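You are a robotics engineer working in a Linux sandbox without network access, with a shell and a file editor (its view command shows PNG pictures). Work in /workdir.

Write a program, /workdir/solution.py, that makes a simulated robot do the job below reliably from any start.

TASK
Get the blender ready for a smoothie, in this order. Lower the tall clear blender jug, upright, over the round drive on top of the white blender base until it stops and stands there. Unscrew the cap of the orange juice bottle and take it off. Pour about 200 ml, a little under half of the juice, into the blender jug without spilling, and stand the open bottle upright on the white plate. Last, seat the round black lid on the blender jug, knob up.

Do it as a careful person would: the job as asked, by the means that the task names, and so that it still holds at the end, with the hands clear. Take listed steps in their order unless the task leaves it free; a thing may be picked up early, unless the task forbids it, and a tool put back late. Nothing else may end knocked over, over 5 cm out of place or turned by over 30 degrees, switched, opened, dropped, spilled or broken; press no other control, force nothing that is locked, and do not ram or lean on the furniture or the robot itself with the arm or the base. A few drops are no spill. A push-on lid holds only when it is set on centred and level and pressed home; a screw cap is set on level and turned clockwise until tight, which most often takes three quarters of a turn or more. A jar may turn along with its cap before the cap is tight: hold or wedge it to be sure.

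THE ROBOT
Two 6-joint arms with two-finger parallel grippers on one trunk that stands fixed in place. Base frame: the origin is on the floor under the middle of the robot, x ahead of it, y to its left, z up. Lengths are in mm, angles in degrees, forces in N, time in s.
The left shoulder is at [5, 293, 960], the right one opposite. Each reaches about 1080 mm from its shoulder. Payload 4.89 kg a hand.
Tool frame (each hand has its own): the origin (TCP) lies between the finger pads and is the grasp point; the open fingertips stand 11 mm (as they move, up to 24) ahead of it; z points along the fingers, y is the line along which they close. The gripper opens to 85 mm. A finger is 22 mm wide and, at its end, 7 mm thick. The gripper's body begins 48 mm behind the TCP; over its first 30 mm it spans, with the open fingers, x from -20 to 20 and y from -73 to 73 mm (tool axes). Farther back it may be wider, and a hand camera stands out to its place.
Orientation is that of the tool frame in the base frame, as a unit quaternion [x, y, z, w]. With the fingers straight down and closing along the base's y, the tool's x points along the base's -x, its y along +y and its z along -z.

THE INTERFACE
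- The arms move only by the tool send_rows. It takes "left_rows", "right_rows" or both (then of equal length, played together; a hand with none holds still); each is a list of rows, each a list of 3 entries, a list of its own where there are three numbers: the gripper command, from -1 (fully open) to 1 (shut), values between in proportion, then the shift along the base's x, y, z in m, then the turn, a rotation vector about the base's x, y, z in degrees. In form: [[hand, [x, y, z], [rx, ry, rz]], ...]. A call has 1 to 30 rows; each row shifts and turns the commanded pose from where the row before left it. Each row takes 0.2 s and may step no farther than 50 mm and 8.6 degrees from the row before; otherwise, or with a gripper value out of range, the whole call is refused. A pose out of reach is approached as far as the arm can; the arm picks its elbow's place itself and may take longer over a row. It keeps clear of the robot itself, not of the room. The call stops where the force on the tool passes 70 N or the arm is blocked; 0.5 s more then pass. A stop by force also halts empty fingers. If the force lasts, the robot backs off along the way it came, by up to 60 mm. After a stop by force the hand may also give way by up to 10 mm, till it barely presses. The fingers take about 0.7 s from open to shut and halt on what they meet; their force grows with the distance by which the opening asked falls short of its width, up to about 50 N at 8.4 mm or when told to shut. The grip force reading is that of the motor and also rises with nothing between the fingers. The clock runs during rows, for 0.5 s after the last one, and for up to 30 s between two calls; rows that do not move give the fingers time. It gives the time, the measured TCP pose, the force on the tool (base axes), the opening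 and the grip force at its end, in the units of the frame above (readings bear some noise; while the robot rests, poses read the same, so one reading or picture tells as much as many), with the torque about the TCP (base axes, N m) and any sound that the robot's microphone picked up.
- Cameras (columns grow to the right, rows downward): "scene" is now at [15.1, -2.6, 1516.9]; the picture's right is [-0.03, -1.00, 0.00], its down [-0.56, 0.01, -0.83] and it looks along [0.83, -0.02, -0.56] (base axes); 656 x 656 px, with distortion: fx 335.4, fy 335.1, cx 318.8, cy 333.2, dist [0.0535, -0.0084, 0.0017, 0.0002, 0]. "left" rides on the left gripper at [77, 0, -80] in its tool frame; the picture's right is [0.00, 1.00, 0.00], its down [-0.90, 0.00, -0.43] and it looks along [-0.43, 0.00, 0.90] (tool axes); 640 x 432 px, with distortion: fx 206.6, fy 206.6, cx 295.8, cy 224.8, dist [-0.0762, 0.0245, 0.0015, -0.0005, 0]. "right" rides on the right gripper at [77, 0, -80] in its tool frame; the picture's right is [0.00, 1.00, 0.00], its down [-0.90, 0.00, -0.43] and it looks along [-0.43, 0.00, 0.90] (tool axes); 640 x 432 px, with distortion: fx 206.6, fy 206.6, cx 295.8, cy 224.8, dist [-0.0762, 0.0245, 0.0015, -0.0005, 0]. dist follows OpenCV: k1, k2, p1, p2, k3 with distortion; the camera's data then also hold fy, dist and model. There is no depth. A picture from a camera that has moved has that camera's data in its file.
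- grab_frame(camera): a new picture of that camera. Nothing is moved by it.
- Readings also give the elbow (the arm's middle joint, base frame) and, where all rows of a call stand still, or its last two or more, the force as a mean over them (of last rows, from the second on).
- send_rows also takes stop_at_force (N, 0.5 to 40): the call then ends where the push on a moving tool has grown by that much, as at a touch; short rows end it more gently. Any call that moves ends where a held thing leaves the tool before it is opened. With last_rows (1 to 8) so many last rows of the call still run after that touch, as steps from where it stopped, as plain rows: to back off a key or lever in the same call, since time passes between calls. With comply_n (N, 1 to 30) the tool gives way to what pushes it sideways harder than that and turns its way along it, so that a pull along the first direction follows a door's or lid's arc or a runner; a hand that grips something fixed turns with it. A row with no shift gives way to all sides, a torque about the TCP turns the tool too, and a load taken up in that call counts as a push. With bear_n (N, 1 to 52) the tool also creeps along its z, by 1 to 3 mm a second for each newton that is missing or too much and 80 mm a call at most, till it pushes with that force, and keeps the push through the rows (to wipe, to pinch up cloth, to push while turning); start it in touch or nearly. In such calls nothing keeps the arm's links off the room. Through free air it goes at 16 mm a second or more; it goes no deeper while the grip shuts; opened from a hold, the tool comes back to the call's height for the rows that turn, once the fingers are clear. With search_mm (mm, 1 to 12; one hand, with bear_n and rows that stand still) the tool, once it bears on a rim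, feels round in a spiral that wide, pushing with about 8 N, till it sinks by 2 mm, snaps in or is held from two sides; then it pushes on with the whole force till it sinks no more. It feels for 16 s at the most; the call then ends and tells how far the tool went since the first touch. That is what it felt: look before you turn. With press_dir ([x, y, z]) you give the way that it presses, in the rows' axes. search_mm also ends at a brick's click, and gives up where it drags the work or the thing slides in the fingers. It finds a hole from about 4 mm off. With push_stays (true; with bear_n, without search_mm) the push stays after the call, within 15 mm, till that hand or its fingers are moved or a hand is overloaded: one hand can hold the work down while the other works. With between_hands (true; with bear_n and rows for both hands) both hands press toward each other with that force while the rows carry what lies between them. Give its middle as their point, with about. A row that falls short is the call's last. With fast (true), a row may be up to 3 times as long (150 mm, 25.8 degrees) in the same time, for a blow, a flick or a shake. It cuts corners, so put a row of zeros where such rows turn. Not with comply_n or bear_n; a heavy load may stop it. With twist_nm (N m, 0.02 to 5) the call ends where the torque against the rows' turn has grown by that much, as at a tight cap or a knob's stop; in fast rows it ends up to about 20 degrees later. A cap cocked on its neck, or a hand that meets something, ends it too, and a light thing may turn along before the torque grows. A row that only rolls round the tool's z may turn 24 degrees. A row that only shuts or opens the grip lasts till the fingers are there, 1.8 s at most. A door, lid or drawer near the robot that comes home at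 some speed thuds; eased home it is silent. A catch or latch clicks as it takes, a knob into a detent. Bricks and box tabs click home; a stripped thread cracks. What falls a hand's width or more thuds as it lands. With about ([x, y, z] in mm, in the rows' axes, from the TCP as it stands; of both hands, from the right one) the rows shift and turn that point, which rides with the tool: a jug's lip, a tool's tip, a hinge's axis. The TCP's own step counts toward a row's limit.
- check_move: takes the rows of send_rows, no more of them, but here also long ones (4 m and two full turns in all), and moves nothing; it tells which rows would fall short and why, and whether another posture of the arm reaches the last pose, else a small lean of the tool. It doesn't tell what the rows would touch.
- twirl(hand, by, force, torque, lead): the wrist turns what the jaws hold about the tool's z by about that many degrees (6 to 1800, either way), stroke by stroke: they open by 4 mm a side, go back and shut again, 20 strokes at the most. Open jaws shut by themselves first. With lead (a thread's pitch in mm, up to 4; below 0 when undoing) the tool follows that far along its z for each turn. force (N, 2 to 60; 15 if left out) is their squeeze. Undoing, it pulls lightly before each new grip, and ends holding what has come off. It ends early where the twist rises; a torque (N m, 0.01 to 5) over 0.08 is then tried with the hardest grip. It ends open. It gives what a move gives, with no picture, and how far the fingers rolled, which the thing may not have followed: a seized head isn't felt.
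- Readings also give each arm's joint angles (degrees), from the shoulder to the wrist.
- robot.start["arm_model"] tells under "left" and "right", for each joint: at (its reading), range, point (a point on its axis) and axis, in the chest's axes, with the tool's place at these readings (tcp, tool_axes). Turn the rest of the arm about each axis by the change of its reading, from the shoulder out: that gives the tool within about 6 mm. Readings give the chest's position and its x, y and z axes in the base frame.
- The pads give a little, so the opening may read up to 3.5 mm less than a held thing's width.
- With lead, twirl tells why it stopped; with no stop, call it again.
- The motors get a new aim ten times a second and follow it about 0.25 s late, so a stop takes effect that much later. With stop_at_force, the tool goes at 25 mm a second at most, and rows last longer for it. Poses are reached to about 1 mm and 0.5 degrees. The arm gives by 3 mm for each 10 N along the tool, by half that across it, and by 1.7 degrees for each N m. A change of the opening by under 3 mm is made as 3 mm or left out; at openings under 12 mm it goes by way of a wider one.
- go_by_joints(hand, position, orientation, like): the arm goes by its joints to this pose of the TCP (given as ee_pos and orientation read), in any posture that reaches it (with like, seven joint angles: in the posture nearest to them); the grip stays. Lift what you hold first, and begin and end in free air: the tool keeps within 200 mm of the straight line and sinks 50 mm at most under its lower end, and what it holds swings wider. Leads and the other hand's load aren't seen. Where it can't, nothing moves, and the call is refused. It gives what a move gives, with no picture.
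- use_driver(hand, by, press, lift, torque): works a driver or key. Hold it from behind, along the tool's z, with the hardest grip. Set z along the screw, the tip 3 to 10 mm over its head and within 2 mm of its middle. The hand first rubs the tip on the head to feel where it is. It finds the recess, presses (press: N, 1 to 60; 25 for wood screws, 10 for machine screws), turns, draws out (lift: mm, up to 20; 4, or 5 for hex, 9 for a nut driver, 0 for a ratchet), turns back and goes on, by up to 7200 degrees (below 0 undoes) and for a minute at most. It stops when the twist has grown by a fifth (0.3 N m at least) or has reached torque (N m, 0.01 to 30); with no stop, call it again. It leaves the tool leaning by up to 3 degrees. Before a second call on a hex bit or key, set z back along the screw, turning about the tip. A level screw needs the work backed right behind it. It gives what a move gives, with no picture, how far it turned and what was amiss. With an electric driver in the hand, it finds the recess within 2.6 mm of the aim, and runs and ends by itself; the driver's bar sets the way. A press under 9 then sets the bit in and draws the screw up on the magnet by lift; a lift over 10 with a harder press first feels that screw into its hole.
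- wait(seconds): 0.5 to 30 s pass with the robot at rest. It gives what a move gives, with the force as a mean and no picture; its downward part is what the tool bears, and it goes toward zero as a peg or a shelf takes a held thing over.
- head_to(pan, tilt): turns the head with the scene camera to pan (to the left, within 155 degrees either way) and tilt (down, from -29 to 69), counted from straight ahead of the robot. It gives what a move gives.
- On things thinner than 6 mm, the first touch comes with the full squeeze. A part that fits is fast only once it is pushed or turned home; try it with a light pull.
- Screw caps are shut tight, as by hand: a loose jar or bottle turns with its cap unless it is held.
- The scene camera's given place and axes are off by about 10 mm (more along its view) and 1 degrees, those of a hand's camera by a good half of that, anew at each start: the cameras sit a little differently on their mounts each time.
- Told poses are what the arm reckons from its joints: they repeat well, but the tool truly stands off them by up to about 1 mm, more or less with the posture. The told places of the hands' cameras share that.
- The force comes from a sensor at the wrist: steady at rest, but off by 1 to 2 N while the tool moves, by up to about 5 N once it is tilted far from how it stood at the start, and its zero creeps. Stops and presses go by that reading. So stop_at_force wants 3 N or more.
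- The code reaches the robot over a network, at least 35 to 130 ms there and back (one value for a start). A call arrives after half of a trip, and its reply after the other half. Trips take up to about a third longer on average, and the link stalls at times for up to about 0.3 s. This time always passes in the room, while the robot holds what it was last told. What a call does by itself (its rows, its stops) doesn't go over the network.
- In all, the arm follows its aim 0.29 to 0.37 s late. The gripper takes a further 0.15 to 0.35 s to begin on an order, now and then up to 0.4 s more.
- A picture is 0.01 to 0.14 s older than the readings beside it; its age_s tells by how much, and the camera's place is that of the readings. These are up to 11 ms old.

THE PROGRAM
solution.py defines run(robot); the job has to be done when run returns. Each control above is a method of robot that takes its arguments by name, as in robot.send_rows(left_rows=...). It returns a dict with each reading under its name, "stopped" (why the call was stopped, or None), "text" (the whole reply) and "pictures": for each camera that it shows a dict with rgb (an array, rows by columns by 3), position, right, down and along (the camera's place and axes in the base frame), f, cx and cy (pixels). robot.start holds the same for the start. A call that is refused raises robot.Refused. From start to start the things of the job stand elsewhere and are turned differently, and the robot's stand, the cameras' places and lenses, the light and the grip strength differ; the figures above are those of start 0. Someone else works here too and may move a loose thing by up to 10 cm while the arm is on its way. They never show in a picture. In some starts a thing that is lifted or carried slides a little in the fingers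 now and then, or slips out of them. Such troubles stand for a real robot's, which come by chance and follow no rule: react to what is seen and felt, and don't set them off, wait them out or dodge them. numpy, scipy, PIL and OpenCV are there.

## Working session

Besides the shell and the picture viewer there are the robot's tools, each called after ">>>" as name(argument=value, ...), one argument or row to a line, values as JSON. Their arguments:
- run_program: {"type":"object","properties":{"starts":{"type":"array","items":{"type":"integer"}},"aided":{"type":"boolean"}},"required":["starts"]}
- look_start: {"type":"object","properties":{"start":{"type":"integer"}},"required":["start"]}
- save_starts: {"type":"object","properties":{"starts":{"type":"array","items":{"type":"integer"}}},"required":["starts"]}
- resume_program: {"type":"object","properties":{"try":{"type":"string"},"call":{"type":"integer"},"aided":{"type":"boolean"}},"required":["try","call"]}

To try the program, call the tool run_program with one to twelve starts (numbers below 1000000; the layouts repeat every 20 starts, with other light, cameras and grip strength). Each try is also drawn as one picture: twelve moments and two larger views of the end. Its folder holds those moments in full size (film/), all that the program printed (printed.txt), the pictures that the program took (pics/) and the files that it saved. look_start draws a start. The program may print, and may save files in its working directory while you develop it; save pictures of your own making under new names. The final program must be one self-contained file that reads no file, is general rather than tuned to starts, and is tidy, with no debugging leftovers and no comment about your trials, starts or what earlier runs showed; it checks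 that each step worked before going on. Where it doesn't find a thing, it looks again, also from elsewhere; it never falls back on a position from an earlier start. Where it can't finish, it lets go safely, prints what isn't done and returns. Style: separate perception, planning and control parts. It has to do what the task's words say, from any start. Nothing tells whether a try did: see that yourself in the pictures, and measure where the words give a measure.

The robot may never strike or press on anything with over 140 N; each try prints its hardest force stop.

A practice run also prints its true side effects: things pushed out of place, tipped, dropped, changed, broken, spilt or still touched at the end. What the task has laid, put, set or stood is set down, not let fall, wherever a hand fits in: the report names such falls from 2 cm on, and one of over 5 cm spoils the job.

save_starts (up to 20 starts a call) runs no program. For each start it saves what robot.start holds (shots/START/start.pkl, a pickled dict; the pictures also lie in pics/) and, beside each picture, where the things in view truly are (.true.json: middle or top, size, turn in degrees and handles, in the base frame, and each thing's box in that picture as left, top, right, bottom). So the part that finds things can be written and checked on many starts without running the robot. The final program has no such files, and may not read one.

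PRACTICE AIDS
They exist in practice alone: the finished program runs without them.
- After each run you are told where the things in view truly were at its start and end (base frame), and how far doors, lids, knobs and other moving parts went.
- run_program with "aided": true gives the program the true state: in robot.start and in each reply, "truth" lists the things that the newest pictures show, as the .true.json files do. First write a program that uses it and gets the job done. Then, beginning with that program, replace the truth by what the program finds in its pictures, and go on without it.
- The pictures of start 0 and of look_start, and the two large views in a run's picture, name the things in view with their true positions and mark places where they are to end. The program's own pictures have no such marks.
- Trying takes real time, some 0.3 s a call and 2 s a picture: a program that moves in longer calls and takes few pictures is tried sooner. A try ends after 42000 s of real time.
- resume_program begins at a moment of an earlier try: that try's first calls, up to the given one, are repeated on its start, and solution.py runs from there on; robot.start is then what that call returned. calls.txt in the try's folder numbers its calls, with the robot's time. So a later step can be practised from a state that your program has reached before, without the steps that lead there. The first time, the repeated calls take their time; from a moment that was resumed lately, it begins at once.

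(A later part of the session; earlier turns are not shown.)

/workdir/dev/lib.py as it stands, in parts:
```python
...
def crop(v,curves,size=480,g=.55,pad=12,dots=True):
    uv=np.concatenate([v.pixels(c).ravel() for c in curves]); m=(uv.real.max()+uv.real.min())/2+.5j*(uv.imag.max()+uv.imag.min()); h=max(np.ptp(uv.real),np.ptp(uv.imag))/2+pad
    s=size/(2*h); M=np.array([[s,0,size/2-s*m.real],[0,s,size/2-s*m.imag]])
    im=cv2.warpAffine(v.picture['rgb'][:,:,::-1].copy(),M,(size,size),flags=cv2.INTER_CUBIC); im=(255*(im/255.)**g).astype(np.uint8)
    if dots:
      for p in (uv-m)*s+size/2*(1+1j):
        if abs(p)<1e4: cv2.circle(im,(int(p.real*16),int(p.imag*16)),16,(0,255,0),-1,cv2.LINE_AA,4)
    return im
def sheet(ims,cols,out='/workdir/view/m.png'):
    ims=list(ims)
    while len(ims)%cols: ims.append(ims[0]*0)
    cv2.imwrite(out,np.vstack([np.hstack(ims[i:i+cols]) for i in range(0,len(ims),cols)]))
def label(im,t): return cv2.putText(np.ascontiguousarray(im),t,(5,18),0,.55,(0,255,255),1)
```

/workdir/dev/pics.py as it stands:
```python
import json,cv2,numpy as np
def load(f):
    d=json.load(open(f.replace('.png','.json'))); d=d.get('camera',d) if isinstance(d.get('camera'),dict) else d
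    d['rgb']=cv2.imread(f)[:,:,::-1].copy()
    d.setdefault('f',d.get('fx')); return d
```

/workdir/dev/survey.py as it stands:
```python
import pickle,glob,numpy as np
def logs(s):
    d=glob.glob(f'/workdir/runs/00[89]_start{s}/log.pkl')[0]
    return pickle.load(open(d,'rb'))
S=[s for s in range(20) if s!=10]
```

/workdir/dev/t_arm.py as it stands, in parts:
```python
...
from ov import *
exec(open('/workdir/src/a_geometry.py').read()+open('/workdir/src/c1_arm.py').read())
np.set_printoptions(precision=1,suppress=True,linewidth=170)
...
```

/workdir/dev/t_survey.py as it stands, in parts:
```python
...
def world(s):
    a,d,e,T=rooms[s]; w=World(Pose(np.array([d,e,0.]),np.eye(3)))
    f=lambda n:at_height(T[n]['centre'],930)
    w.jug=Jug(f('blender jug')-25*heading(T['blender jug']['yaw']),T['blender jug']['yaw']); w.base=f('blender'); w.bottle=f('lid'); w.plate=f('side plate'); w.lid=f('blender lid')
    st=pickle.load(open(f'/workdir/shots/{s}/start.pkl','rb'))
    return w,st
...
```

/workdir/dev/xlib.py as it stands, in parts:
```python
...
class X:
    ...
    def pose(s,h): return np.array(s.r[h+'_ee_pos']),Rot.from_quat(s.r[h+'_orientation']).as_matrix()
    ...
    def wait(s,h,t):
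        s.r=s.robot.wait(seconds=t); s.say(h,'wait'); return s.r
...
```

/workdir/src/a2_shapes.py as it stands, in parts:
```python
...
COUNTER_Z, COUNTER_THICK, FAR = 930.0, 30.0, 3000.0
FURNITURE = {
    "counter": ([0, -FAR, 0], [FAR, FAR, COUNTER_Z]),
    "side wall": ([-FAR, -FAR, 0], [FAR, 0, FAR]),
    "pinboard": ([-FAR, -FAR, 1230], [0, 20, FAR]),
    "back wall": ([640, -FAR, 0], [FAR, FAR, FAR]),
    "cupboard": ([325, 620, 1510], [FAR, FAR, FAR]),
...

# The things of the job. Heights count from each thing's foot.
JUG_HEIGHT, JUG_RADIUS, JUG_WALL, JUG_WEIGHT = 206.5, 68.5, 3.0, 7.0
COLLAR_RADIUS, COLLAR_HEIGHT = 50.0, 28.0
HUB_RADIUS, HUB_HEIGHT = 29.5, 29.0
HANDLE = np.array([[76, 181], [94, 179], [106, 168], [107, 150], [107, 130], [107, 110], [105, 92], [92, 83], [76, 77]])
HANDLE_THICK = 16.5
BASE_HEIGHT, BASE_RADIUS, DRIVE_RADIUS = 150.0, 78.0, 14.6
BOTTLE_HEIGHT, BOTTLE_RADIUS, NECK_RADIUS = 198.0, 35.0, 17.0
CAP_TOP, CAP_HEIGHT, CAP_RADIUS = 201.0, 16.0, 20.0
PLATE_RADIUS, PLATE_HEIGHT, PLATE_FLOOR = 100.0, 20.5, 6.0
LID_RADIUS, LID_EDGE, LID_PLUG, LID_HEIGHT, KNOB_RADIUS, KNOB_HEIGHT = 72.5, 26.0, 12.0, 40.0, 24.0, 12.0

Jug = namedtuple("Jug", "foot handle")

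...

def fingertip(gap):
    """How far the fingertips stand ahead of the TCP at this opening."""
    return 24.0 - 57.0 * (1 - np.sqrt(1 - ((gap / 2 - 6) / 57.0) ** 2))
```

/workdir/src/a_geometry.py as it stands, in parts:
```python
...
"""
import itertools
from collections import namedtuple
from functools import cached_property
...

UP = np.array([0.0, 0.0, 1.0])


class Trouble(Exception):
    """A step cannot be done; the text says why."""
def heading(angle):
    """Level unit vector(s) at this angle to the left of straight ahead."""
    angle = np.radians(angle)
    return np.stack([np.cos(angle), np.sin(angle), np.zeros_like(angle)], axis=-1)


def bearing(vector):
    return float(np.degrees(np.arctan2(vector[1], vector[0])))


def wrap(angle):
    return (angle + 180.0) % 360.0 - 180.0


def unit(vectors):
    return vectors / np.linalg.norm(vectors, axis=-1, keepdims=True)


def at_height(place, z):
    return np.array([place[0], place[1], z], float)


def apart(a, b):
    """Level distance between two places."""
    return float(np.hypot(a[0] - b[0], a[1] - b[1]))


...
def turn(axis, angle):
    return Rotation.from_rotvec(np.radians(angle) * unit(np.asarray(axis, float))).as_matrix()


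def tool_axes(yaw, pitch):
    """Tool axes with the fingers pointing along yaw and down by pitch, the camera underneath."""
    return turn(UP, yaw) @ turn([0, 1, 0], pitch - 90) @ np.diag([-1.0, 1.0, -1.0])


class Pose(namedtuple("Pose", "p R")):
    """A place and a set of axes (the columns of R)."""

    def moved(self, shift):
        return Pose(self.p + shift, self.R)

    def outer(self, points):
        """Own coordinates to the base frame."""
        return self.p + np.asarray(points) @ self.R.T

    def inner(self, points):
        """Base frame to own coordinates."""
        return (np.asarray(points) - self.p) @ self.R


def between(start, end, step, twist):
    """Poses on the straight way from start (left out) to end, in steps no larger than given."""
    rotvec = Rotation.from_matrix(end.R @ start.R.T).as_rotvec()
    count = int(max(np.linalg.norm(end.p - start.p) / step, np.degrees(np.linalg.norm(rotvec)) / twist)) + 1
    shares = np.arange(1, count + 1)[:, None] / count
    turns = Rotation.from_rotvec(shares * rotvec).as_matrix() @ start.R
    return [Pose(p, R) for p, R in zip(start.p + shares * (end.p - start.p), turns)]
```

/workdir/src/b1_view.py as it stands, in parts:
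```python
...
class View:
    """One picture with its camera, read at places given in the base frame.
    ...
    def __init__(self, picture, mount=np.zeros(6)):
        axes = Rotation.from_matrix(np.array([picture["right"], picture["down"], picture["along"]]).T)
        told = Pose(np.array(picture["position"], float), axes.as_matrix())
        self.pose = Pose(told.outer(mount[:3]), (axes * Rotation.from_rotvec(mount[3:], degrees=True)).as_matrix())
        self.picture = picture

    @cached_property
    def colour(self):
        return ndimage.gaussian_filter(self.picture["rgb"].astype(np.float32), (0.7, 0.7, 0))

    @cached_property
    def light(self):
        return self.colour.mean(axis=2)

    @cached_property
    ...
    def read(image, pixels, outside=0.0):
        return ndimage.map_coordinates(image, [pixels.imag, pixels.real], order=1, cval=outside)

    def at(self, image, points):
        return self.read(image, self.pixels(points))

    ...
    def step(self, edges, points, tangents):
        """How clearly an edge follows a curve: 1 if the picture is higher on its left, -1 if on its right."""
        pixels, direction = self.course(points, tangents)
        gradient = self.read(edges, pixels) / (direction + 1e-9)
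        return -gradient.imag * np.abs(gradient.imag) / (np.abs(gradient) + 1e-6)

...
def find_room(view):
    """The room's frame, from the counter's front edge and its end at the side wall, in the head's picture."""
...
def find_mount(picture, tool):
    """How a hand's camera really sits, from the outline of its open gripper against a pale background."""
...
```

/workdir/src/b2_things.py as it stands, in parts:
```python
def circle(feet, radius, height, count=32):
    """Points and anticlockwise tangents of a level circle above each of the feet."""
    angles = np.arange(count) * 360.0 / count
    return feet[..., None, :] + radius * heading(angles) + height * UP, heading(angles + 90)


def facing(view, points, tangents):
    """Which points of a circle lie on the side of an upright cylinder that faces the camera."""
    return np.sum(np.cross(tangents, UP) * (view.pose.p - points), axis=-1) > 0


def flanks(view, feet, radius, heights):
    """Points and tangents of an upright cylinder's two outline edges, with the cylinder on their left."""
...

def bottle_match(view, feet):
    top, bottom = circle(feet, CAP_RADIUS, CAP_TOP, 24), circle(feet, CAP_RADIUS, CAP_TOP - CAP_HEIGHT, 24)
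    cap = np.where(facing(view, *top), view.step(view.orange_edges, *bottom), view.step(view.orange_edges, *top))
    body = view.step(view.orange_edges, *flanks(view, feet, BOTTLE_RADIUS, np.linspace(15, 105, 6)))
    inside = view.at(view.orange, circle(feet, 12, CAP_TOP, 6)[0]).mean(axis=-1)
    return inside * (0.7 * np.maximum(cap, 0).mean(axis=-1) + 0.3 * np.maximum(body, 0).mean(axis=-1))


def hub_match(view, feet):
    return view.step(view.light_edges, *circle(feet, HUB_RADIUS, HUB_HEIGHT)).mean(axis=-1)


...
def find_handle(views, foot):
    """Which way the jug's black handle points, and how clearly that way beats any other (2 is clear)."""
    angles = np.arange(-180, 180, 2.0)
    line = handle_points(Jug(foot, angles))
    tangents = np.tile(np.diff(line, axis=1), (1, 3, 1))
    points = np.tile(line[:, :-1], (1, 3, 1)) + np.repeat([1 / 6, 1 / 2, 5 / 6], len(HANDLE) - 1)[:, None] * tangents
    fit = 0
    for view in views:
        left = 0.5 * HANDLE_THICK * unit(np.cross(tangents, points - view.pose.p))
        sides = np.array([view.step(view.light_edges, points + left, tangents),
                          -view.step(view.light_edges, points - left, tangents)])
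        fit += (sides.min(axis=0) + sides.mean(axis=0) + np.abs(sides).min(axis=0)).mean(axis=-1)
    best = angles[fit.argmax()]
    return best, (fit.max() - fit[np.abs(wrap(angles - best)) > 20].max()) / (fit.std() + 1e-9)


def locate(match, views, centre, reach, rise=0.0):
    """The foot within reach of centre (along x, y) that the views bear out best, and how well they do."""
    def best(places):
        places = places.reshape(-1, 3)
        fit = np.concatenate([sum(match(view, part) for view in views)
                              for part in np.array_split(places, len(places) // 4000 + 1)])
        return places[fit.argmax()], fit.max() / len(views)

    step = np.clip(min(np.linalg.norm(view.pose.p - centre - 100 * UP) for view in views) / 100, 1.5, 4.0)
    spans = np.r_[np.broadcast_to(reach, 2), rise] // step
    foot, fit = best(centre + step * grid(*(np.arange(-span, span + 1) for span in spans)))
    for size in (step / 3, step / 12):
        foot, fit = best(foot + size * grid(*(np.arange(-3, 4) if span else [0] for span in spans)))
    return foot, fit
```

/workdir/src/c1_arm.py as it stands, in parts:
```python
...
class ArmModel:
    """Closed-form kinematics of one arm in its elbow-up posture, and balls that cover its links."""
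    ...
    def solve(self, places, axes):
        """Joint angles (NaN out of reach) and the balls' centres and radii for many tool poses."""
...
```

View /workdir/view/m.png

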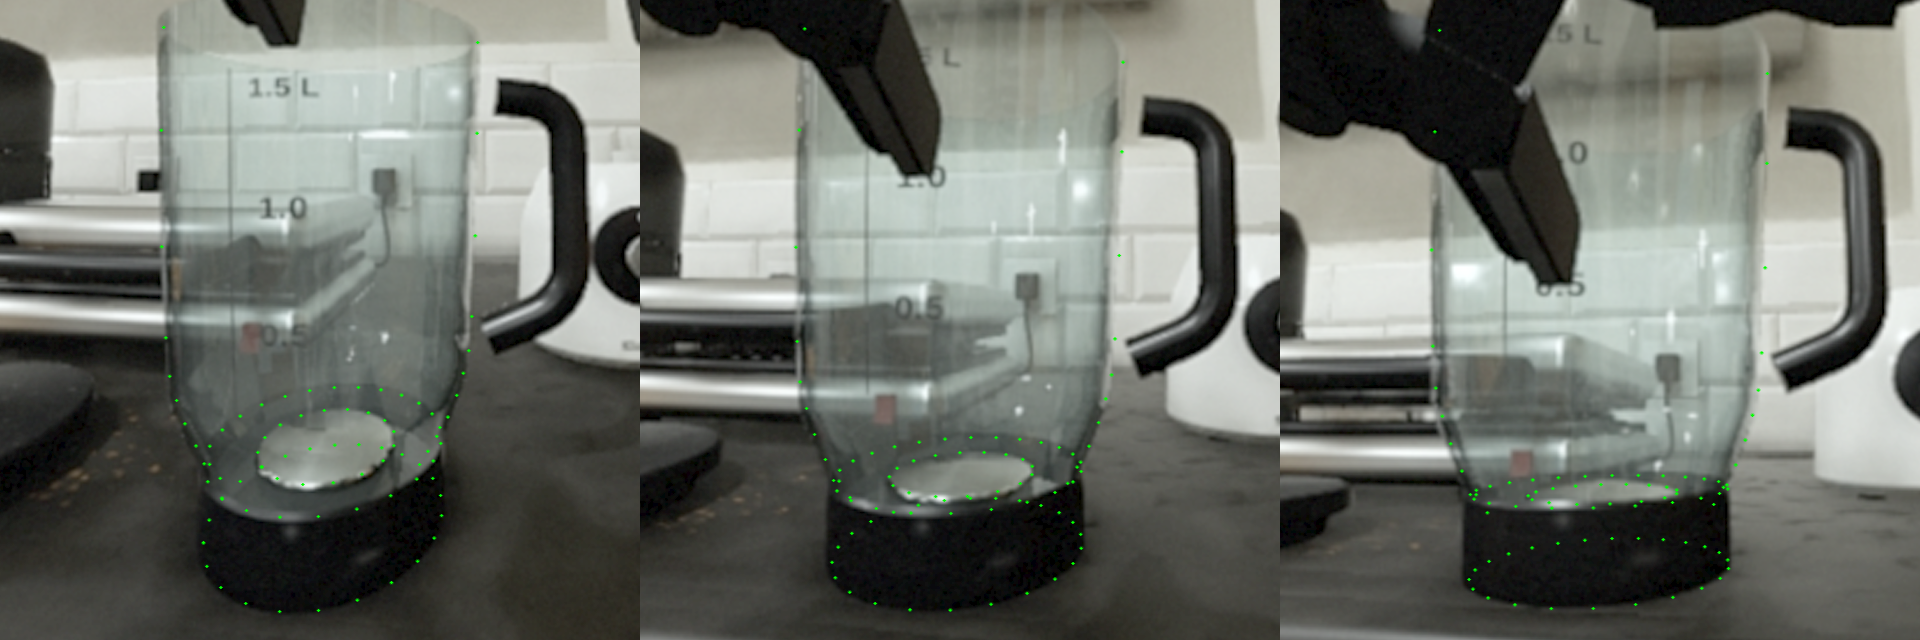

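```bash
cd /workdir; python3 - <<'EOF'
import re
for run in ('006','007'):
    n=0
    for l in open(f'runs/{run}_start1/printed.txt'):
        if l.startswith('THETA'): print('   ',l.strip())
        if l.startswith('wait right'):
            m=re.match(r"wait right ([\d.]+) (\[.*?\]) q .*? F (\[.*?\]) (\[.*?\])",l); print(m.group(1),m.group(2),m.group(3),m.group(4))
EOF
```

```text
107.9 [535.5, -70.4, 1020.5] [-2.2, -2.2, 0.5] [0.08, 0.01, 0.25]
110.4 [535.5, -70.4, 1020.5] [-2.1, -2.5, 0.5] [0.1, -0.01, 0.29]
113.0 [535.5, -70.4, 1020.5] [-2.1, -2.0, 0.5] [0.08, 0.01, 0.24]
117.3 [535.8, -70.2, 1040.8] [-2.1, -2.1, -4.4] [0.06, 0.08, 0.2]
119.8 [535.8, -70.2, 1040.8] [-2.2, -1.7, -4.6] [0.05, 0.05, 0.15]
122.4 [535.8, -70.2, 1040.8] [-1.9, -2.1, -4.3] [0.05, 0.11, 0.22]
133.3 [807.3, -173.6, 1259.6] [-2.3, -2.1, -4.3] [0.06, 0.05, 0.21]
139.0 [807.6, -175.4, 1297.7] [-1.9, -1.8, -5.3] [0.09, 0.0, 0.29]
144.0 [801.2, -154.6, 1300.2] [-2.4, -1.9, -5.2] [0.07, 0.03, 0.32]
146.6 [801.2, -154.6, 1300.2] [-2.4, -1.9, -5.4] [0.08, 0.01, 0.33]
149.6 [801.0, -152.8, 1295.3] [-2.2, -1.6, -5.2] [0.08, 0.05, 0.32]
152.2 [801.0, -152.7, 1295.3] [-2.2, -1.6, -5.3] [0.08, 0.03, 0.31]
    THETA 64
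155.1 [800.6, -153.7, 1299.1] [-2.4, -2.0, -5.6] [0.07, 0.0, 0.34]
157.6 [800.6, -153.7, 1299.1] [-2.4, -1.9, -5.5] [0.06, 0.02, 0.32]
    THETA 66
160.3 [801.2, -154.0, 1302.7] [-2.0, -1.7, -5.7] [0.08, 0.0, 0.31]
162.9 [801.2, -154.0, 1302.7] [-1.9, -1.7, -5.6] [0.08, 0.03, 0.31]
    THETA 68
165.6 [801.5, -155.0, 1306.0] [-2.0, -1.3, -5.5] [0.06, 0.02, 0.26]
168.2 [801.5, -155.0, 1306.0] [-2.1, -1.5, -5.4] [0.06, 0.02, 0.28]
    THETA 70
171.2 [801.4, -156.4, 1310.5] [-2.3, -1.7, -5.5] [0.05, 0.02, 0.32]
173.8 [801.4, -156.4, 1310.5] [-2.5, -1.5, -5.5] [0.04, 0.03, 0.3]
    THETA 72
176.7 [801.4, -156.6, 1313.9] [-2.2, -1.6, -5.5] [0.06, 0.03, 0.27]
179.2 [801.4, -156.6, 1313.9] [-2.1, -1.8, -5.6] [0.05, 0.0, 0.3]
    THETA 74
182.0 [802.1, -156.8, 1317.7] [-2.2, -1.3, -5.5] [0.05, 0.02, 0.27]
184.6 [802.1, -156.7, 1317.6] [-2.2, -1.5, -5.5] [0.05, 0.03, 0.3]
    THETA 76
187.6 [801.8, -156.7, 1321.5] [-2.0, -1.7, -5.2] [0.04, 0.01, 0.3]
190.2 [801.8, -156.7, 1321.5] [-2.2, -1.6, -5.3] [0.03, -0.02, 0.29]
    THETA 78
193.1 [801.8, -157.1, 1325.2] [-2.4, -1.4, -5.2] [0.01, -0.01, 0.29]
195.6 [801.8, -157.1, 1325.2] [-2.5, -1.5, -4.9] [0.01, 0.0, 0.31]
    THETA 80
198.3 [802.0, -157.1, 1329.4] [-2.5, -1.9, -4.7] [0.02, -0.02, 0.33]
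200.9 [802.0, -157.1, 1329.4] [-2.4, -1.6, -4.4] [0.02, -0.01, 0.28]
    THETA 82
203.7 [801.6, -157.3, 1332.3] [-2.3, -1.5, -4.3] [0.0, 0.01, 0.3]
206.3 [801.6, -157.3, 1332.3] [-2.4, -1.7, -4.0] [0.0, 0.04, 0.32]
    THETA 84
209.2 [801.9, -156.7, 1336.8] [-2.5, -1.5, -3.7] [-0.02, 0.0, 0.3]
211.7 [801.9, -156.6, 1336.8] [-2.1, -1.3, -3.5] [-0.02, 0.0, 0.27]
    THETA 86
216.8 [800.7, -154.9, 1299.9] [-2.0, -1.7, -3.2] [0.11, 0.02, 0.32]
219.4 [800.7, -154.9, 1299.9] [-1.8, -1.8, -3.0] [0.11, 0.05, 0.33]
223.4 [807.0, -175.4, 1298.4] [-1.6, -1.6, -2.8] [0.08, 0.08, 0.26]
229.1 [806.9, -173.5, 1259.9] [-1.9, -2.2, -2.2] [0.05, 0.07, 0.26]
237.7 [806.8, -173.6, 1260.0] [-2.2, -1.8, -2.6] [0.05, 0.01, 0.21]
246.2 [806.8, -173.6, 1260.0] [-2.2, -2.0, -2.3] [0.05, 0.06, 0.22]
254.8 [806.8, -173.6, 1260.0] [-2.2, -1.8, -2.1] [0.04, 0.08, 0.21]
263.3 [806.8, -173.6, 1260.0] [-2.0, -2.3, -2.3] [0.07, 0.05, 0.27]
274.6 [552.6, -378.9, 1050.8] [-1.2, -1.1, -3.5] [-0.02, -0.07, 0.24]
280.6 [553.5, -379.4, 1026.8] [-1.0, -1.3, -0.9] [-0.02, -0.05, 0.24]
```

```bash
cd /workdir/dev; cat > t_level2.py <<'EOF'
from lib import *
from pics import load
M=pickle.load(open('/workdir/dev/mounts.pkl','rb'))
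foot=np.array([770.5,-21.7,1080])
ims=[]
for n in (120,124,130,135,139,145,150,159):
    v=View(load(f'/workdir/runs/006_start1/pics/{n}_left.png'),M[1,'left']); best=[]
    for h in np.arange(20,62,.25):
        r=np.interp(h,[20,31,49,70],[43,47,54,60]); c=circle(foot,r,h,64); far=~facing(v,*c); best.append((round(v.step(v.orange_edges,*c)[far].mean(),2),h))
    print(n,max(best))
    ims.append(label(crop(v,[circle(foot,55,60)[0],circle(foot,55,15)[0]],size=400,dots=False)[::-1,::-1],str(n)))
sheet(ims,4)
EOF
python3 t_level2.py
```

```text
120 (np.float64(0.24), np.float64(25.75))
124 (np.float64(0.38), np.float64(27.5))
130 (np.float64(0.55), np.float64(29.75))
135 (np.float64(0.64), np.float64(36.75))
139 (np.float64(0.53), np.float64(40.25))
145 (np.float64(0.55), np.float64(43.5))
150 (np.float64(0.57), np.float64(49.75))
159 (np.float64(0.72), np.float64(51.0))
```

View /workdir/view/m.png

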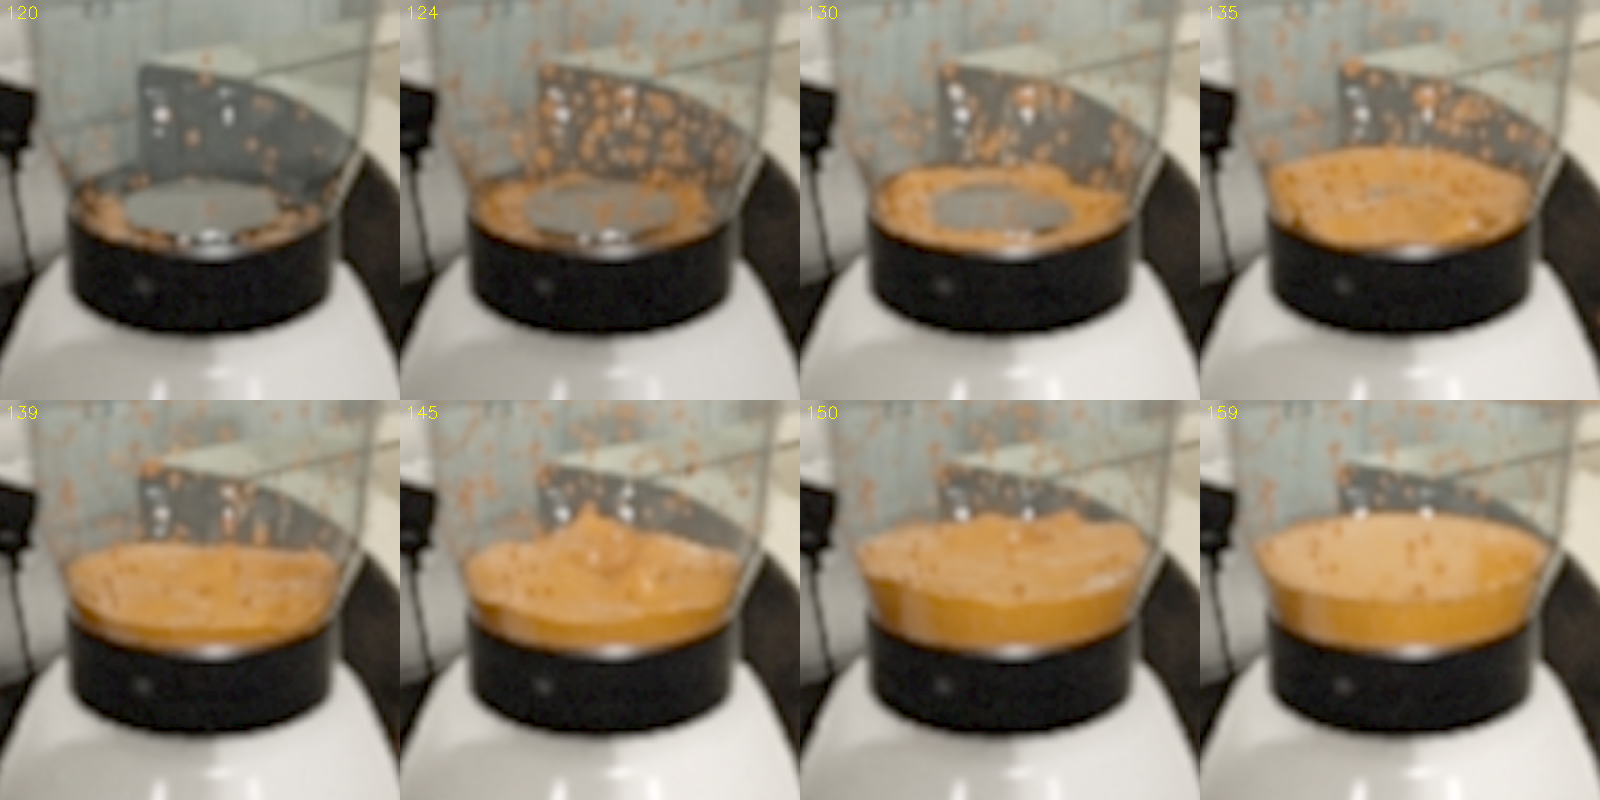

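```bash
cd /workdir; cat > dev/e9.py <<'EOF'
X.say=lambda s,h,t:None
def run(robot):
    robot.start=robot.wait(seconds=.5); x=X(robot); L='left'; R0=x.pose(L)[1]; print(robot.start['left_ee_pos'])
    for by in (-60,-150,-100,-100,-100):
        t=x.r['time']; x.r=robot.twirl(hand=L,by=by,force=30,lead=-3,torque=2); R=x.pose(L)[1]
        print('twirl',by,round(x.r['time']-t,1),np.degrees(Rot.from_matrix(R@R0.T).as_rotvec()),x.r['left_ee_pos'],x.r['left_finger_gap'],x.r['left_force'],x.r['stopped'],{k:v for k,v in x.r.items() if k.split('_')[0] not in('left','right') and k not in('text','stopped','time','truth','pictures','chest position','chest axes','head pan, tilt') and 'joints allow' not in k})
        if x.r['left_finger_gap']<42: break
EOF
cat dev/xlib.py dev/e9.py > solution.py
```

```text
(no output)
```

>>> resume_program(
  try="runs/006_start1",
  call=41,
)

```text
start 1: the program ran to its end; ended at 154 s after 6 calls; force stops 0; side effects: juice bottle is still touched; picture: runs/013_start1/film.png
truly, at the start (base frame, mm): blender jug middle [578.0, 99.0, 1033.0], turned 84.0 degrees; blender middle [770.0, -20.0, 1005.0], turned -90.0 degrees; orange juice bottle middle [539.0, -70.0, 1029.0], turned -109.0 degrees; side plate middle [557.0, -381.0, 940.0], turned 80.0 degrees; blender lid middle [541.0, 410.0, 949.0], turned -113.0 degrees; lid middle [539.0, -70.0, 1123.0], turned -109.0 degrees
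truly, at the end (base frame, mm): blender jug middle [774.0, 3.0, 1183.0], turned 82.0 degrees; blender middle [770.0, -20.0, 1005.0], turned -90.0 degrees; orange juice bottle middle [540.0, -69.0, 1029.0], turned -109.0 degrees; side plate middle [557.0, -381.0, 940.0], turned 80.0 degrees; blender lid middle [541.0, 410.0, 949.0], turned -113.0 degrees; lid middle [540.0, -70.0, 1127.0], turned 40.0 degrees; blender speed dial middle [677.0, -20.0, 1015.0], turned to 0.0 degrees (shut 0.0, open 120.0); blender drive middle [770.0, -20.0, 1076.0], turned to -0.0 degrees (shut 0.0, open 180.0); sandwich press switch middle [669.0, 260.0, 958.0], turned to -7.0 degrees (shut -7.0, open 7.0); bread bin lid middle [785.0, -370.0, 1046.0], turned to -0.0 degrees (shut 0.0, open 78.0)
truly, parts that move: bread bin lid turns from 0 (shut) to 78 (open) degrees: -0 at the start, -0 to -0 on the way, -0 at the end; blender speed dial turns from 0 (shut) to 120 (open) degrees: 0 at the start, 0 to 0 on the way, 0 at the end; blender drive turns from 0 (shut) to 180 (open) degrees: 0 at the start, 0 to 0 on the way, -0 at the end; sandwich press switch turns from -7 (shut) to 7 (open) degrees: -7 at the start, -7 to -7 on the way, -7 at the end; sandwich press plate turns from 0 (shut) to 100 (open) degrees: -0 at the start, -0 to -0 on the way, -0 at the end
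[540.1, -69.0, 1135.6]
twirl -60 7.0 [ 0.3  0.5 59.8] [539.6, -69.0, 1136.6] 58.0 [0.4, -0.1, -0.4] None {'fingers rolled': -60.0, 'strokes': 1}
twirl -150 19.8 [ 0.1  0.3 89.5] [540.1, -69.1, 1138.8] 58.3 [0.2, -0.9, -0.1] None {'fingers rolled': -150.0, 'strokes': 2}
twirl -100 24.5 [ 0.2  0.1 69.4] [539.9, -69.5, 1139.5] 58.7 [0.9, -0.2, -0.4] None {'fingers rolled': -100.0, 'strokes': 3}
twirl -100 15.4 [  0.4   0.2 109.7] [540.6, -69.6, 1139.6] 58.3 [0.1, 0.1, 0.5] None {'fingers rolled': -100.0, 'strokes': 2}
twirl -100 24.1 [ 0.4  0.1 89.9] [540.2, -69.5, 1139.8] 58.7 [0.6, -0.7, -0.7] None {'fingers rolled': -100.0, 'strokes': 2}
```

```bash
cd /workdir; cp -r src dev/src_old; python3 - <<'EOF'
import re
p='src/a_geometry.py'; s=open(p).read()
s=s.replace('''import itertools
from collections''','''import copy
import itertools
from collections''')
s=s.replace('''UP = np.array([0.0, 0.0, 1.0])
''','''ORIGIN, UP = np.zeros(3), np.array([0.0, 0.0, 1.0])
''')
s=s.replace('''    """A place and a set of axes (the columns of R)."""

    def moved''','''    """A place and a set of axes (the columns of R). a @ b is the pose that b has within a."""

    def __matmul__(self, other):
        return Pose(self.outer(other.p), self.R @ other.R)

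    @property
    def inverse(self):
        return Pose(self.inner(ORIGIN), self.R.T)

    @property
    def yaw(self):
        return bearing(self.R[:, 0])

    @property
    def lean(self):
        return float(np.degrees(np.arccos(min(self.R[2, 2], 1.0))))

    def moved''')
s=s.replace('''def between(start''','''def upright(foot, yaw=0.0):
    """The frame of a thing that stands at foot."""
    return Pose(np.array(foot, float), turn(UP, yaw))


def tipping(pivot, angles):
    """The change of a frame that tips about one of its points, by these angles about its x and y."""
    spin = Rotation.from_rotvec([*angles, 0], degrees=True).as_matrix()
    return Pose(pivot - spin @ pivot, spin)


def between(start''')
open(p,'w').write(s)

p='src/a2_shapes.py'; s=open(p).read()
s=s[:s.index('Jug = namedtuple')]+'''OPEN, CAMERA = 85.0, np.array([77.0, 0.0, -80.0])


def handle_points(foot, angles):
    """The middle line of the jug's handle, from its upper end."""
    return foot + HANDLE[:, :1] * heading(angles)[..., None, :] + HANDLE[:, 1:] * UP


'''+s[s.index('def fingertip'):]
s=s.replace("JUG_HEIGHT, JUG_RADIUS, JUG_WALL, JUG_WEIGHT = 206.5, 68.5, 3.0, 7.0","JUG_HEIGHT, JUG_RADIUS, JUG_WALL = 206.5, 68.5, 3.0")
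s=s.replace("COLLAR_RADIUS, COLLAR_HEIGHT = 50.0, 28.0","COLLAR_RADIUS = 50.0")
s=s.replace('''BASE_HEIGHT, BASE_RADIUS''','''JUICE_LEVELS = np.array([25.0, 31.0, 50.0, 70.0, 85.0])
JUICE_RADII = np.array([44.5, 47.0, 54.5, 59.5, 61.0])
JUICE_VOLUMES = np.array([0.0, 35.0, 205.0, 420.0, 600.0])
JUICE_WEIGHT = 0.0102
BASE_HEIGHT, BASE_RADIUS''')
s=s.replace("# The things of the job. Heights count from each thing's foot.","# The things of the job. Each has a frame at its foot, and the jug's handle points along its x.")
open(p,'w').write(s)

p='src/b1_view.py'; s=open(p).read()
s=s.replace('''        self.picture = picture

    @cached_property
    def colour''','''        self.picture = picture

    def within(self, frame):
        """The same view, read at places given in this frame."""
        other = copy.copy(self)
        other.pose = frame.inverse @ self.pose
        return other

    @cached_property
    def colour''')
open(p,'w').write(s)

p='src/b2_things.py'; s=open(p).read()
a=s.index('def bottle_match'); b=s.index('def hub_match')
s=s[:a]+'''def near_half(view, edges, feet, radius, height):
    """How clearly an edge follows the half of a circle that faces the camera."""
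    curve = circle(feet, radius, height)
    near = facing(view, *curve)
    return np.sum(near * view.step(edges, *curve), axis=-1) / np.maximum(near.sum(axis=-1), 1)


def bottle_match(view, feet):
    sides = view.step(view.orange_edges, *flanks(view, feet, BOTTLE_RADIUS, np.linspace(10, 100, 10))).mean(axis=-1)
    bottom = near_half(view, view.orange_edges, feet, BOTTLE_RADIUS - 2, 3)
    inside = view.at(view.orange, feet[..., None, :] + np.outer([15, 35, 55, 75], UP)).mean(axis=-1)
    return np.minimum(2 * inside, 1) * (0.65 * sides + 0.35 * bottom)


def cap_match(view, feet):
    top, bottom = circle(feet, CAP_RADIUS, CAP_HEIGHT, 24), circle(feet, CAP_RADIUS, 0, 24)
    edge = np.where(facing(view, *top), view.step(view.orange_edges, *bottom), view.step(view.orange_edges, *top))
    inside = view.at(view.orange, circle(feet, 12, CAP_HEIGHT, 6)[0]).mean(axis=-1)
    return inside * np.maximum(edge, 0).mean(axis=-1)


def collar_match(view, feet):
    sides = view.step(view.light_edges, *flanks(view, feet, COLLAR_RADIUS, [6, 14, 22])).mean(axis=-1)
    return -0.7 * near_half(view, view.light_edges, feet, COLLAR_RADIUS, 0) - 0.3 * sides


'''+s[b:]
s=s.replace("handle_points(Jug(foot, angles))","handle_points(foot, angles)")
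s=s.replace('''def locate(match''','''def juice_volume(view, foot):
    """How much juice the jug holds, from the far edge of its surface; None if no surface shows."""
    levels = np.arange(JUICE_LEVELS[0], JUICE_LEVELS[-1], 0.25)
    radii = np.interp(levels, JUICE_LEVELS, JUICE_RADII)
    angles = bearing(foot - view.pose.p) + np.linspace(-65, 65, 40)
    points = foot + radii[:, None, None] * heading(angles) + levels[:, None, None] * UP
    below = view.at(view.orange, points - 3 * UP)
    fit = ndimage.gaussian_filter1d((below * view.step(view.orange_edges, points, heading(angles + 90))).mean(axis=1), 2)
    return float(np.interp(levels[fit.argmax()], JUICE_LEVELS, JUICE_VOLUMES)) if fit.max() > 0.25 else None


def locate(match''')
s+='''

# How each thing is looked for: by which hand, with which match and how good a fit; at what height on it
# the camera aims, from how far and how steeply; and in which part of the room (middle, reach along x and y).
Sought = namedtuple("Sought", "hand match clear aim distance slope middle reach")
SOUGHT = {
    "base": Sought("left", drive_match, 0.6, 150, 350, 38, (370, 600), (220, 250)),
    "jug": Sought("left", jug_match, 0.38, 100, 340, 62, (130, 700), (130, 300)),
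    "lid": Sought("left", lid_match, 0.32, 30, 360, 50, (130, 980), (130, 220)),
    "bottle": Sought("right", bottle_match, 0.45, 70, 340, 35, (130, 480), (130, 300)),
    "plate": Sought("right", plate_match, 0.45, 20, 380, 62, (130, 220), (130, 200)),
}
'''
open(p,'w').write(s)
EOF
cat > src/c2_space.py <<'EOF'


def hand_balls(gap):
    """Balls (x, y, z, radius in the tool frame) that cover a gripper and its camera."""
    balls = [(0, 0, -105, 38), (0, 0, -72, 27), (78, 0, -97, 23), (52, 0, -105, 14), (-42, 0, -105, 30)]
    for side in (1, -1):
        balls += [(0, side * (gap / 2 + 3), fingertip(gap) - 10, 12), (0, side * (gap / 2 + 6), -15, 14),
                  (0, side * (gap / 2 + 16), -42, 17), (0, side * (gap / 4 + 34), -68, 19)]
    return np.array(balls, float)


def sized(points, radius):
    points = np.atleast_2d(points)
    return np.column_stack([points, np.full(len(points), float(radius))])


def ring(radius, height, count, thickness):
    return sized(circle(ORIGIN, radius, height, count)[0], thickness)


# Balls that cover the things while they are carried, in each thing's own frame.
BALLS = {
    "jug": np.vstack([ring(COLLAR_RADIUS - 11, 12, 12, 13), sized(np.outer([65, 105, 145], UP), 65),
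                      ring(JUG_RADIUS - 10, JUG_HEIGHT - 12, 16, 14), sized(handle_points(ORIGIN, 0.0), 12)]),
    "bottle": np.vstack([ring(BOTTLE_RADIUS - 10, 10, 8, 11), sized(np.outer([40, 65, 90, 110, 128], UP), 36),
                         sized(152 * UP, 28), sized(np.outer([170, 186], UP), NECK_RADIUS + 2)]),
    "lid": ring(LID_RADIUS - 10, 12, 16, 12),
    "cap": ring(CAP_RADIUS - 8, 8, 6, 9),
}

# Upright cylinders that cover the things while they stand: the part's name, its foot, radius and height.
POSTS = {
    "jug": [("jug", ORIGIN, COLLAR_RADIUS + 6, 45), ("jug", 45 * UP, JUG_RADIUS, JUG_HEIGHT - 45),
            ("handle", [80, 0, 65], 12, 125), ("handle", [107, 0, 75], 12, 108)],
    "base": [("base", ORIGIN, BASE_RADIUS + 28, 115), ("base", ORIGIN, BASE_RADIUS - 8, BASE_HEIGHT)],
    "bottle": [("bottle", ORIGIN, BOTTLE_RADIUS + 1, 160), ("bottle", ORIGIN, CAP_RADIUS + 4, CAP_TOP)],
    "plate": [("plate", ORIGIN, PLATE_RADIUS + 1, PLATE_HEIGHT)],
    "lid": [("lid", ORIGIN, LID_RADIUS + 2, LID_EDGE + 6), ("lid", ORIGIN, KNOB_RADIUS + 2, LID_HEIGHT)],
    "cap": [("cap", ORIGIN, CAP_RADIUS, CAP_HEIGHT)],
}


def box_distance(points, low, high):
    beyond = np.maximum(np.asarray(low) - points, points - np.asarray(high))
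    return np.linalg.norm(np.maximum(beyond, 0), axis=-1) + np.minimum(beyond.max(axis=-1), 0)


def post_distance(points, foot, radius, height):
    """Signed distance to an upright cylinder."""
    radial = np.linalg.norm(points[..., :2] - foot[:2], axis=-1) - radius
    axial = np.maximum(foot[2] - points[..., 2], points[..., 2] - foot[2] - height)
    return np.hypot(np.maximum(radial, 0), np.maximum(axial, 0)) + np.minimum(np.maximum(radial, axial), 0)


class World:
    """Where the room and the standing things are believed to be."""

    def __init__(self):
        self.room = None
        self.things = {}
        self.surveyed = False

    def counter(self, x, y):
        """A place on the counter, from its front edge and the side wall."""
        return self.room.outer([x, y, COUNTER_Z])

    @property
    def seat(self):
        """Where the jug's foot belongs."""
        return self.things["base"].p + BASE_HEIGHT * UP

    def distances(self, points):
        """Name and signed distance of every obstacle, for an array of points."""
        local = self.room.inner(points)
        for name, (low, high) in FURNITURE.items():
            yield name, box_distance(local, low, high)
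        if not self.surveyed:
            yield "things not found yet", box_distance(local, [-30, 0, 0], [FAR, FAR, COUNTER_Z + JUG_HEIGHT])
        for thing, frame in self.things.items():
            for name, foot, radius, height in POSTS[thing]:
                yield name, post_distance(points, frame.outer(foot), radius, height)
        yield "trunk", box_distance(points, [-90, -520, 0], [170, 520, 810])
        yield "mast", post_distance(points, np.array([-30.0, 0, 0]), 65, 1620)
EOF
cat > src/c3_planner.py <<'EOF'


# A hand's way through poses with this opening and these balls riding on it. touching names what the hand
# and its load are meant to come close to; other is the other hand's leg, if not as it stands now.
Leg = namedtuple("Leg", "hand poses gap load touching other", defaults=(OPEN, None, (), None))


class Navigator:
    """Judges ways for the hands and finds routes between poses."""

    AMPLE = 25.0

    def __init__(self, start, world, stance):
        """stance(hand) gives a hand as it stands now, as a leg of one pose."""
        chest = np.array(start["chest position"])
        self.arms = {hand: ArmModel(start["arm_model"][hand], chest) for hand in ("left", "right")}
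        self.world, self.stance = world, stance

    def body(self, leg):
        """Joint angles along a leg, the balls' centres and radii, and how many balls belong to the arm."""
        poses = [leg.poses[0]]
        for pose in leg.poses[1:]:
            poses += between(poses[-1], pose, 20, 8)
        places, axes = np.array([pose.p for pose in poses]), np.array([pose.R for pose in poses])
        joints, centres, radii = self.arms[leg.hand].solve(places, axes)
        balls = hand_balls(leg.gap) if leg.load is None else np.vstack([hand_balls(leg.gap), leg.load])
        riding = places[:, None] + np.einsum("nij,kj->nki", axes, balls[:, :3])
        return joints, np.concatenate([centres, riding], axis=1), np.r_[radii, balls[:, 3]], len(radii)

    def margins(self, leg):
        """Room to spare along a leg, by what limits it: mm to obstacles, and joint play scaled alike."""
        joints, centres, radii, links = self.body(leg)
        if np.isnan(joints).any() or np.abs(np.diff(joints, axis=0)).max(initial=0) > 60:
            return {"reach": -FAR}
        limits = self.arms[leg.hand].limits.copy()
        limits[2, 0], limits[4] = 12, (20, 160)
        margins = {"joints": 3 * np.minimum(joints - limits[:, 0], limits[:, 1] - joints).min()}
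        for name, distance in self.world.distances(centres):
            gaps = (distance - radii)[:, 1:links if name in leg.touching else None]
            margins[name] = min(margins.get(name, FAR), gaps.min())
        margins["own arm"] = self.ball_gap(centres[:, 18:], radii[18:], centres[:, :3], radii[:3] + 12)
        other = leg.other or self.stance("left" if leg.hand == "right" else "right")
        _, theirs, their_radii, _ = self.body(other._replace(load=None) if "load" in leg.touching else other)
        margins["other arm"] = self.ball_gap(centres, radii, theirs, their_radii)
        return margins

    @staticmethod
    def ball_gap(centres, radii, others, other_radii):
        spans = np.linalg.norm(centres[:, :, None] - others[:, None], axis=-1)
        return np.nanmin(spans - radii[:, None] - other_radii, initial=FAR)

    def clearance(self, legs, hopeless=-FAR):
        """The least margin on any of the legs; the search ends once that is below hopeless."""
        least = FAR
        for leg in legs:
            least = min(least, *self.margins(leg).values())
            if least < hopeless:
                break
        return least

    def choose(self, options, legs, what):
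        """The best of (dislike, plan) options: the clearance of legs(plan) counts up to AMPLE, less the dislike."""
        best, merit = None, -FAR
        for dislike, plan in sorted(options, key=lambda option: option[0]):
            if self.AMPLE - dislike <= merit:
                break
            needed = max(2.0, merit + dislike)
            clearance = min(self.clearance(legs(plan), needed), self.AMPLE)
            if clearance > needed:
                best, merit = plan, clearance - dislike
        if best is None:
            raise Trouble(f"there is no clear way {what}")
        return best

    def route(self, hand, goal):
        """Poses that take a hand to goal and keep clear, by way of raised or drawn-back places if need be."""
        now = self.stance(hand)
        start = now.poses[0]
        wanted = min(self.AMPLE, self.clearance([now, now._replace(poses=[goal])]) - 2)
        best, most = None, -FAR
        for way in self.detours(start, goal, now.load is None):
            clearance = self.clearance([now._replace(poses=[start] + way)])
            if clearance > most + 1:
                best, most = way, clearance
            if most >= wanted:
                break
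        if most < min(wanted, 3.0) or most < -20:
            raise Trouble(f"there is no clear way for the {hand} hand")
        return best

    def detours(self, start, goal, may_tilt):
        """Ways to the goal, shortest first."""
        front = self.world.room.p[0]
        top = max(start.p[2], goal.p[2])
        half = Rotation.from_matrix(goal.R @ start.R.T).as_rotvec() / 2
        midway = Rotation.from_rotvec(half).as_matrix() @ start.R
        ways = []
        for z, x in itertools.product(top + np.array([0, 40, 90, 150, 220]), front + np.array([FAR, 170, 90, 20])):
            first, last = (np.array([min(pose.p[0], x), pose.p[1], z]) for pose in (start, goal))
            middle = (first + last) / 2
            ways += [[Pose(first, start.R), Pose(last, goal.R)], [Pose(first, start.R)], [Pose(last, goal.R)],
                     [Pose(middle, midway)], [Pose(first, goal.R)], [Pose(last, start.R)]]
            if may_tilt:
                steep = tool_axes(0, 70)
                ways += [[Pose(middle, steep)], [Pose(first, steep), Pose(last, steep)]]

        def length(way):
            places = [start.p] + [pose.p for pose in way] + [goal.p]
            return np.linalg.norm(np.diff(places, axis=0), axis=1).sum() + 10 * len(way)

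        return [way + [goal] for way in [[]] + sorted(ways, key=length)]
EOF
cat > src/c4_plans.py <<'EOF'


class Grasp(namedtuple("Grasp", "name hold width opening squeeze way_out")):
    """How a thing is held: the tool's pose in the thing's frame, the width between the fingers, the openings
    asked to come in and to hold, and the shift in the thing's frame by which the hand draws back."""

    @property
    def load(self):
        balls = BALLS[self.name]
        return np.column_stack([self.hold.inner(balls[:, :3]), balls[:, 3]])

    def outside(self, frame, share=1.0):
        """The tool's pose on its way in to the thing that stands in this frame."""
        return frame @ self.hold.moved(share * self.way_out)


def jug_grasp(yaw, side, pitch):
    """A pinch on the rim, to the left (side 1) or right of the axis; yaw counts from the handle."""
    place = np.array([0, side * (JUG_RADIUS - 2.5), JUG_HEIGHT - 14 - 0.45 * (pitch - 50)])
    return Grasp("jug", upright(ORIGIN, yaw) @ Pose(place, tool_axes(0, pitch)), 6.0, 50.0, 0.0, 65 * UP)


def lid_grasp(pitch):
    """A pinch on the knob, with the fingertips just above the lid's top."""
    axes = tool_axes(0, pitch)
    tips = axes @ [11, 0, fingertip(2 * KNOB_RADIUS)]
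    hold = Pose(np.array([-tips[0] - 3, 0, LID_HEIGHT - KNOB_HEIGHT + 1 - tips[2]]), axes)
    return Grasp("lid", hold, 2 * KNOB_RADIUS + 2, 66.0, 0.0, 50 * UP)


BOTTLE_GRASP = Grasp("bottle", Pose(np.array([-4.0, 0, 90]), tool_axes(0, 20)), 65.0, OPEN, 0.0, np.array([-85, 0, 30]))
CAP_GRASP = Grasp("cap", Pose(23.0 * UP, tool_axes(0, 90)), 39.5, 62.0, 34.0, 60 * UP)

HOVER = 35.0
POUR_TILTS = [0, 45, 60, 70, 80, 100]
POUR_HEIGHTS = [80, 75, 54, 41, 33, 28]
POUR_OFFSETS = [150, 72, 40, 33, 33, 33]


def pour_frame(jug, yaw, rise, tilt):
    """The bottle's frame when it is tilted to the left of yaw, with its lip above the jug's rim."""
    axes = turn(heading(yaw), -tilt) @ turn(UP, yaw)
    lip = (jug + (JUG_HEIGHT + rise + np.interp(tilt, POUR_TILTS, POUR_HEIGHTS)) * UP
           - np.interp(tilt, POUR_TILTS, POUR_OFFSETS) * heading(yaw + 90))
    return Pose(lip - axes @ [0, NECK_RADIUS, BOTTLE_HEIGHT], axes)


def viewpoint(target, distance, yaw, slope):
    """The tool pose whose camera sees target from this distance, along yaw and down by slope, past the fingers."""
    axes = tool_axes(yaw, slope + 15)
    return Pose(target - distance * tool_axes(yaw, slope)[:, 2] - axes @ CAMERA, axes)


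class Planner(Navigator):
    """Chooses the grasps, places and viewpoints of the job."""

    def resting(self, hand):
        return Pose(np.array([self.world.room.p[0] - 10, 330 if hand == "left" else -260, 1330]), tool_axes(0, 80))

    def backdrops(self, hand):
        """Poses from which a hand's camera sees its fingers against the pale walls."""
        side = 1 if hand == "left" else -1
        for x, y, yaw, pitch in ((120, 220, 0, 45), (100, 120, -10, 35), (120, 260, 15, 40), (80, 200, -25, 30)):
            pose = Pose(np.array([self.world.room.p[0] + x, side * y, 1350]), tool_axes(side * yaw, pitch))
            if self.clearance([Leg(hand, [pose])]) > 15:
                yield pose

    def viewpoints(self, hand, target, distance, slope, yaws):
        """A viewpoint for each of the yaws from which there is room to look."""
        for yaw in yaws:
            for farther, steeper in ((0, 0), (50, 0), (0, 10), (0, -12), (80, 10), (80, -12)):
                pose = viewpoint(target, distance + farther, yaw, slope + steeper)
                if self.clearance([Leg(hand, [pose])]) > 15:
                    yield pose
                    break

    @staticmethod
    def standing(hand, grasp, frame, support, rise=HOVER):
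        """The legs of taking a thing from, or of setting it on, its support: the empty and the laden way."""
        tool = frame @ grasp.hold
        near = (grasp.name, support)
        return [Leg(hand, [grasp.outside(frame), tool], grasp.opening, None, near),
                Leg(hand, [tool, tool.moved(rise * UP)], grasp.width, grasp.load, near + ("handle",))]

    def jug_grasp(self):
        """The pinch that serves both to take the jug and to seat it."""
        jug = self.world.things["jug"]
        options = []
        for yaw, side, pitch, end in itertools.product(range(-60, 61, 15), (1, -1), (58, 50, 42), range(-60, 46, 15)):
            if abs(wrap(yaw + 90 * side - jug.yaw)) > 45:
                seated = upright(self.world.seat, jug.yaw + end - yaw)
                dislike = 0.03 * (abs(yaw) + abs(end + 15)) + 0.4 * (58 - pitch) + self.handle_dislike(seated)
                options.append((dislike, (jug_grasp(yaw - jug.yaw, side, pitch), seated)))

        def legs(plan):
            grasp, seated = plan
            return self.seating(grasp, seated) + self.standing("left", grasp, jug, "counter", 100)

        return self.choose(options, legs, "to take the jug")[0]

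    @staticmethod
    def handle_dislike(seated):
        """The handle is in the way of the pouring hand if it points to the right and toward the robot."""
        return 10 * max(0.0, heading(seated.yaw) @ heading(-125.0))

    @staticmethod
    def beside(grasp, seated):
        """The tool's pose with the jug held just beside its seat, so that the camera sees the drive."""
        tool = seated @ grasp.hold
        return tool.moved(HOVER * UP + 80 * unit(at_height(seated.p - tool.p, 0)))

    def seating(self, grasp, seated):
        hover = (seated @ grasp.hold).moved(HOVER * UP)
        way = Leg("left", [self.beside(grasp, seated), hover], grasp.width, grasp.load, ("jug", "handle"))
        empty, laden = self.standing("left", grasp, seated, "base")
        return [way, empty._replace(touching=way.touching), laden]

    def jug_seat(self, grasp):
        """The frame in which to seat the held jug."""
        frames = [upright(self.world.seat, yaw - bearing(grasp.hold.R[:, 2])) for yaw in range(-60, 46, 15)]
        options = [(0.03 * abs(yaw + 15) + self.handle_dislike(frame), frame)
                   for yaw, frame in zip(range(-60, 46, 15), frames)]
        return self.choose(options, lambda frame: self.seating(grasp, frame), "to seat the jug")

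    def bottle_approach(self):
        """The bottle's frame, turned the way that the hand is to come from."""
        foot = self.world.things["bottle"].p

        def legs(frame):
            way_in = Leg("right", [BOTTLE_GRASP.outside(frame, 2), BOTTLE_GRASP.outside(frame)], touching=("bottle",))
            return self.standing("right", BOTTLE_GRASP, frame, "counter") + [way_in]

        options = [(0.1 * abs(yaw - 15), upright(foot, yaw)) for yaw in range(-45, 76, 10)]
        return self.choose(options, legs, "to take the bottle")

    def unscrewing(self, grasp, bottle):
        """Where the held bottle is to stand for its opening, and the cap's frame as the left hand takes it."""
        spots = [self.world.counter(x, y) for x in (70, 120) for y in range(400, 700, 50)]
        stands = [(0, bottle)] + [(15 + 0.02 * apart(spot, bottle.p), upright(spot, 15)) for spot in spots]

        def legs(plan):
            stand, cap = plan
            holder = Leg("right", [stand @ grasp.hold], grasp.width, grasp.load)
            strokes = [upright(cap.p, cap.yaw + angle) for angle in (-30, 50, 130)]
            ways = ([frame @ CAP_GRASP.hold for frame in strokes], [CAP_GRASP.outside(frame) for frame in strokes])
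            turning = [Leg("left", poses, CAP_GRASP.opening, None, ("load",), holder) for poses in ways]
            return turning + ([] if stand is bottle else self.standing("right", grasp, stand, "counter"))

        options = [(dislike + 0.03 * abs(yaw + 45), (stand, upright(stand.p + (CAP_TOP - CAP_HEIGHT) * UP, yaw)))
                   for dislike, stand in stands for yaw in range(-135, 76, 30)]
        return self.choose(options, legs, "to unscrew the cap")

    def free_spot(self, hand, grasp):
        """A frame on the counter, well away from the other things, in which to leave what a hand holds."""
        here = self.stance(hand).poses[0] @ grasp.hold.inverse
        options = []
        for x, y in itertools.product((80, 120, 160), range(350, 1000, 40)):
            spot = self.world.counter(x, y)
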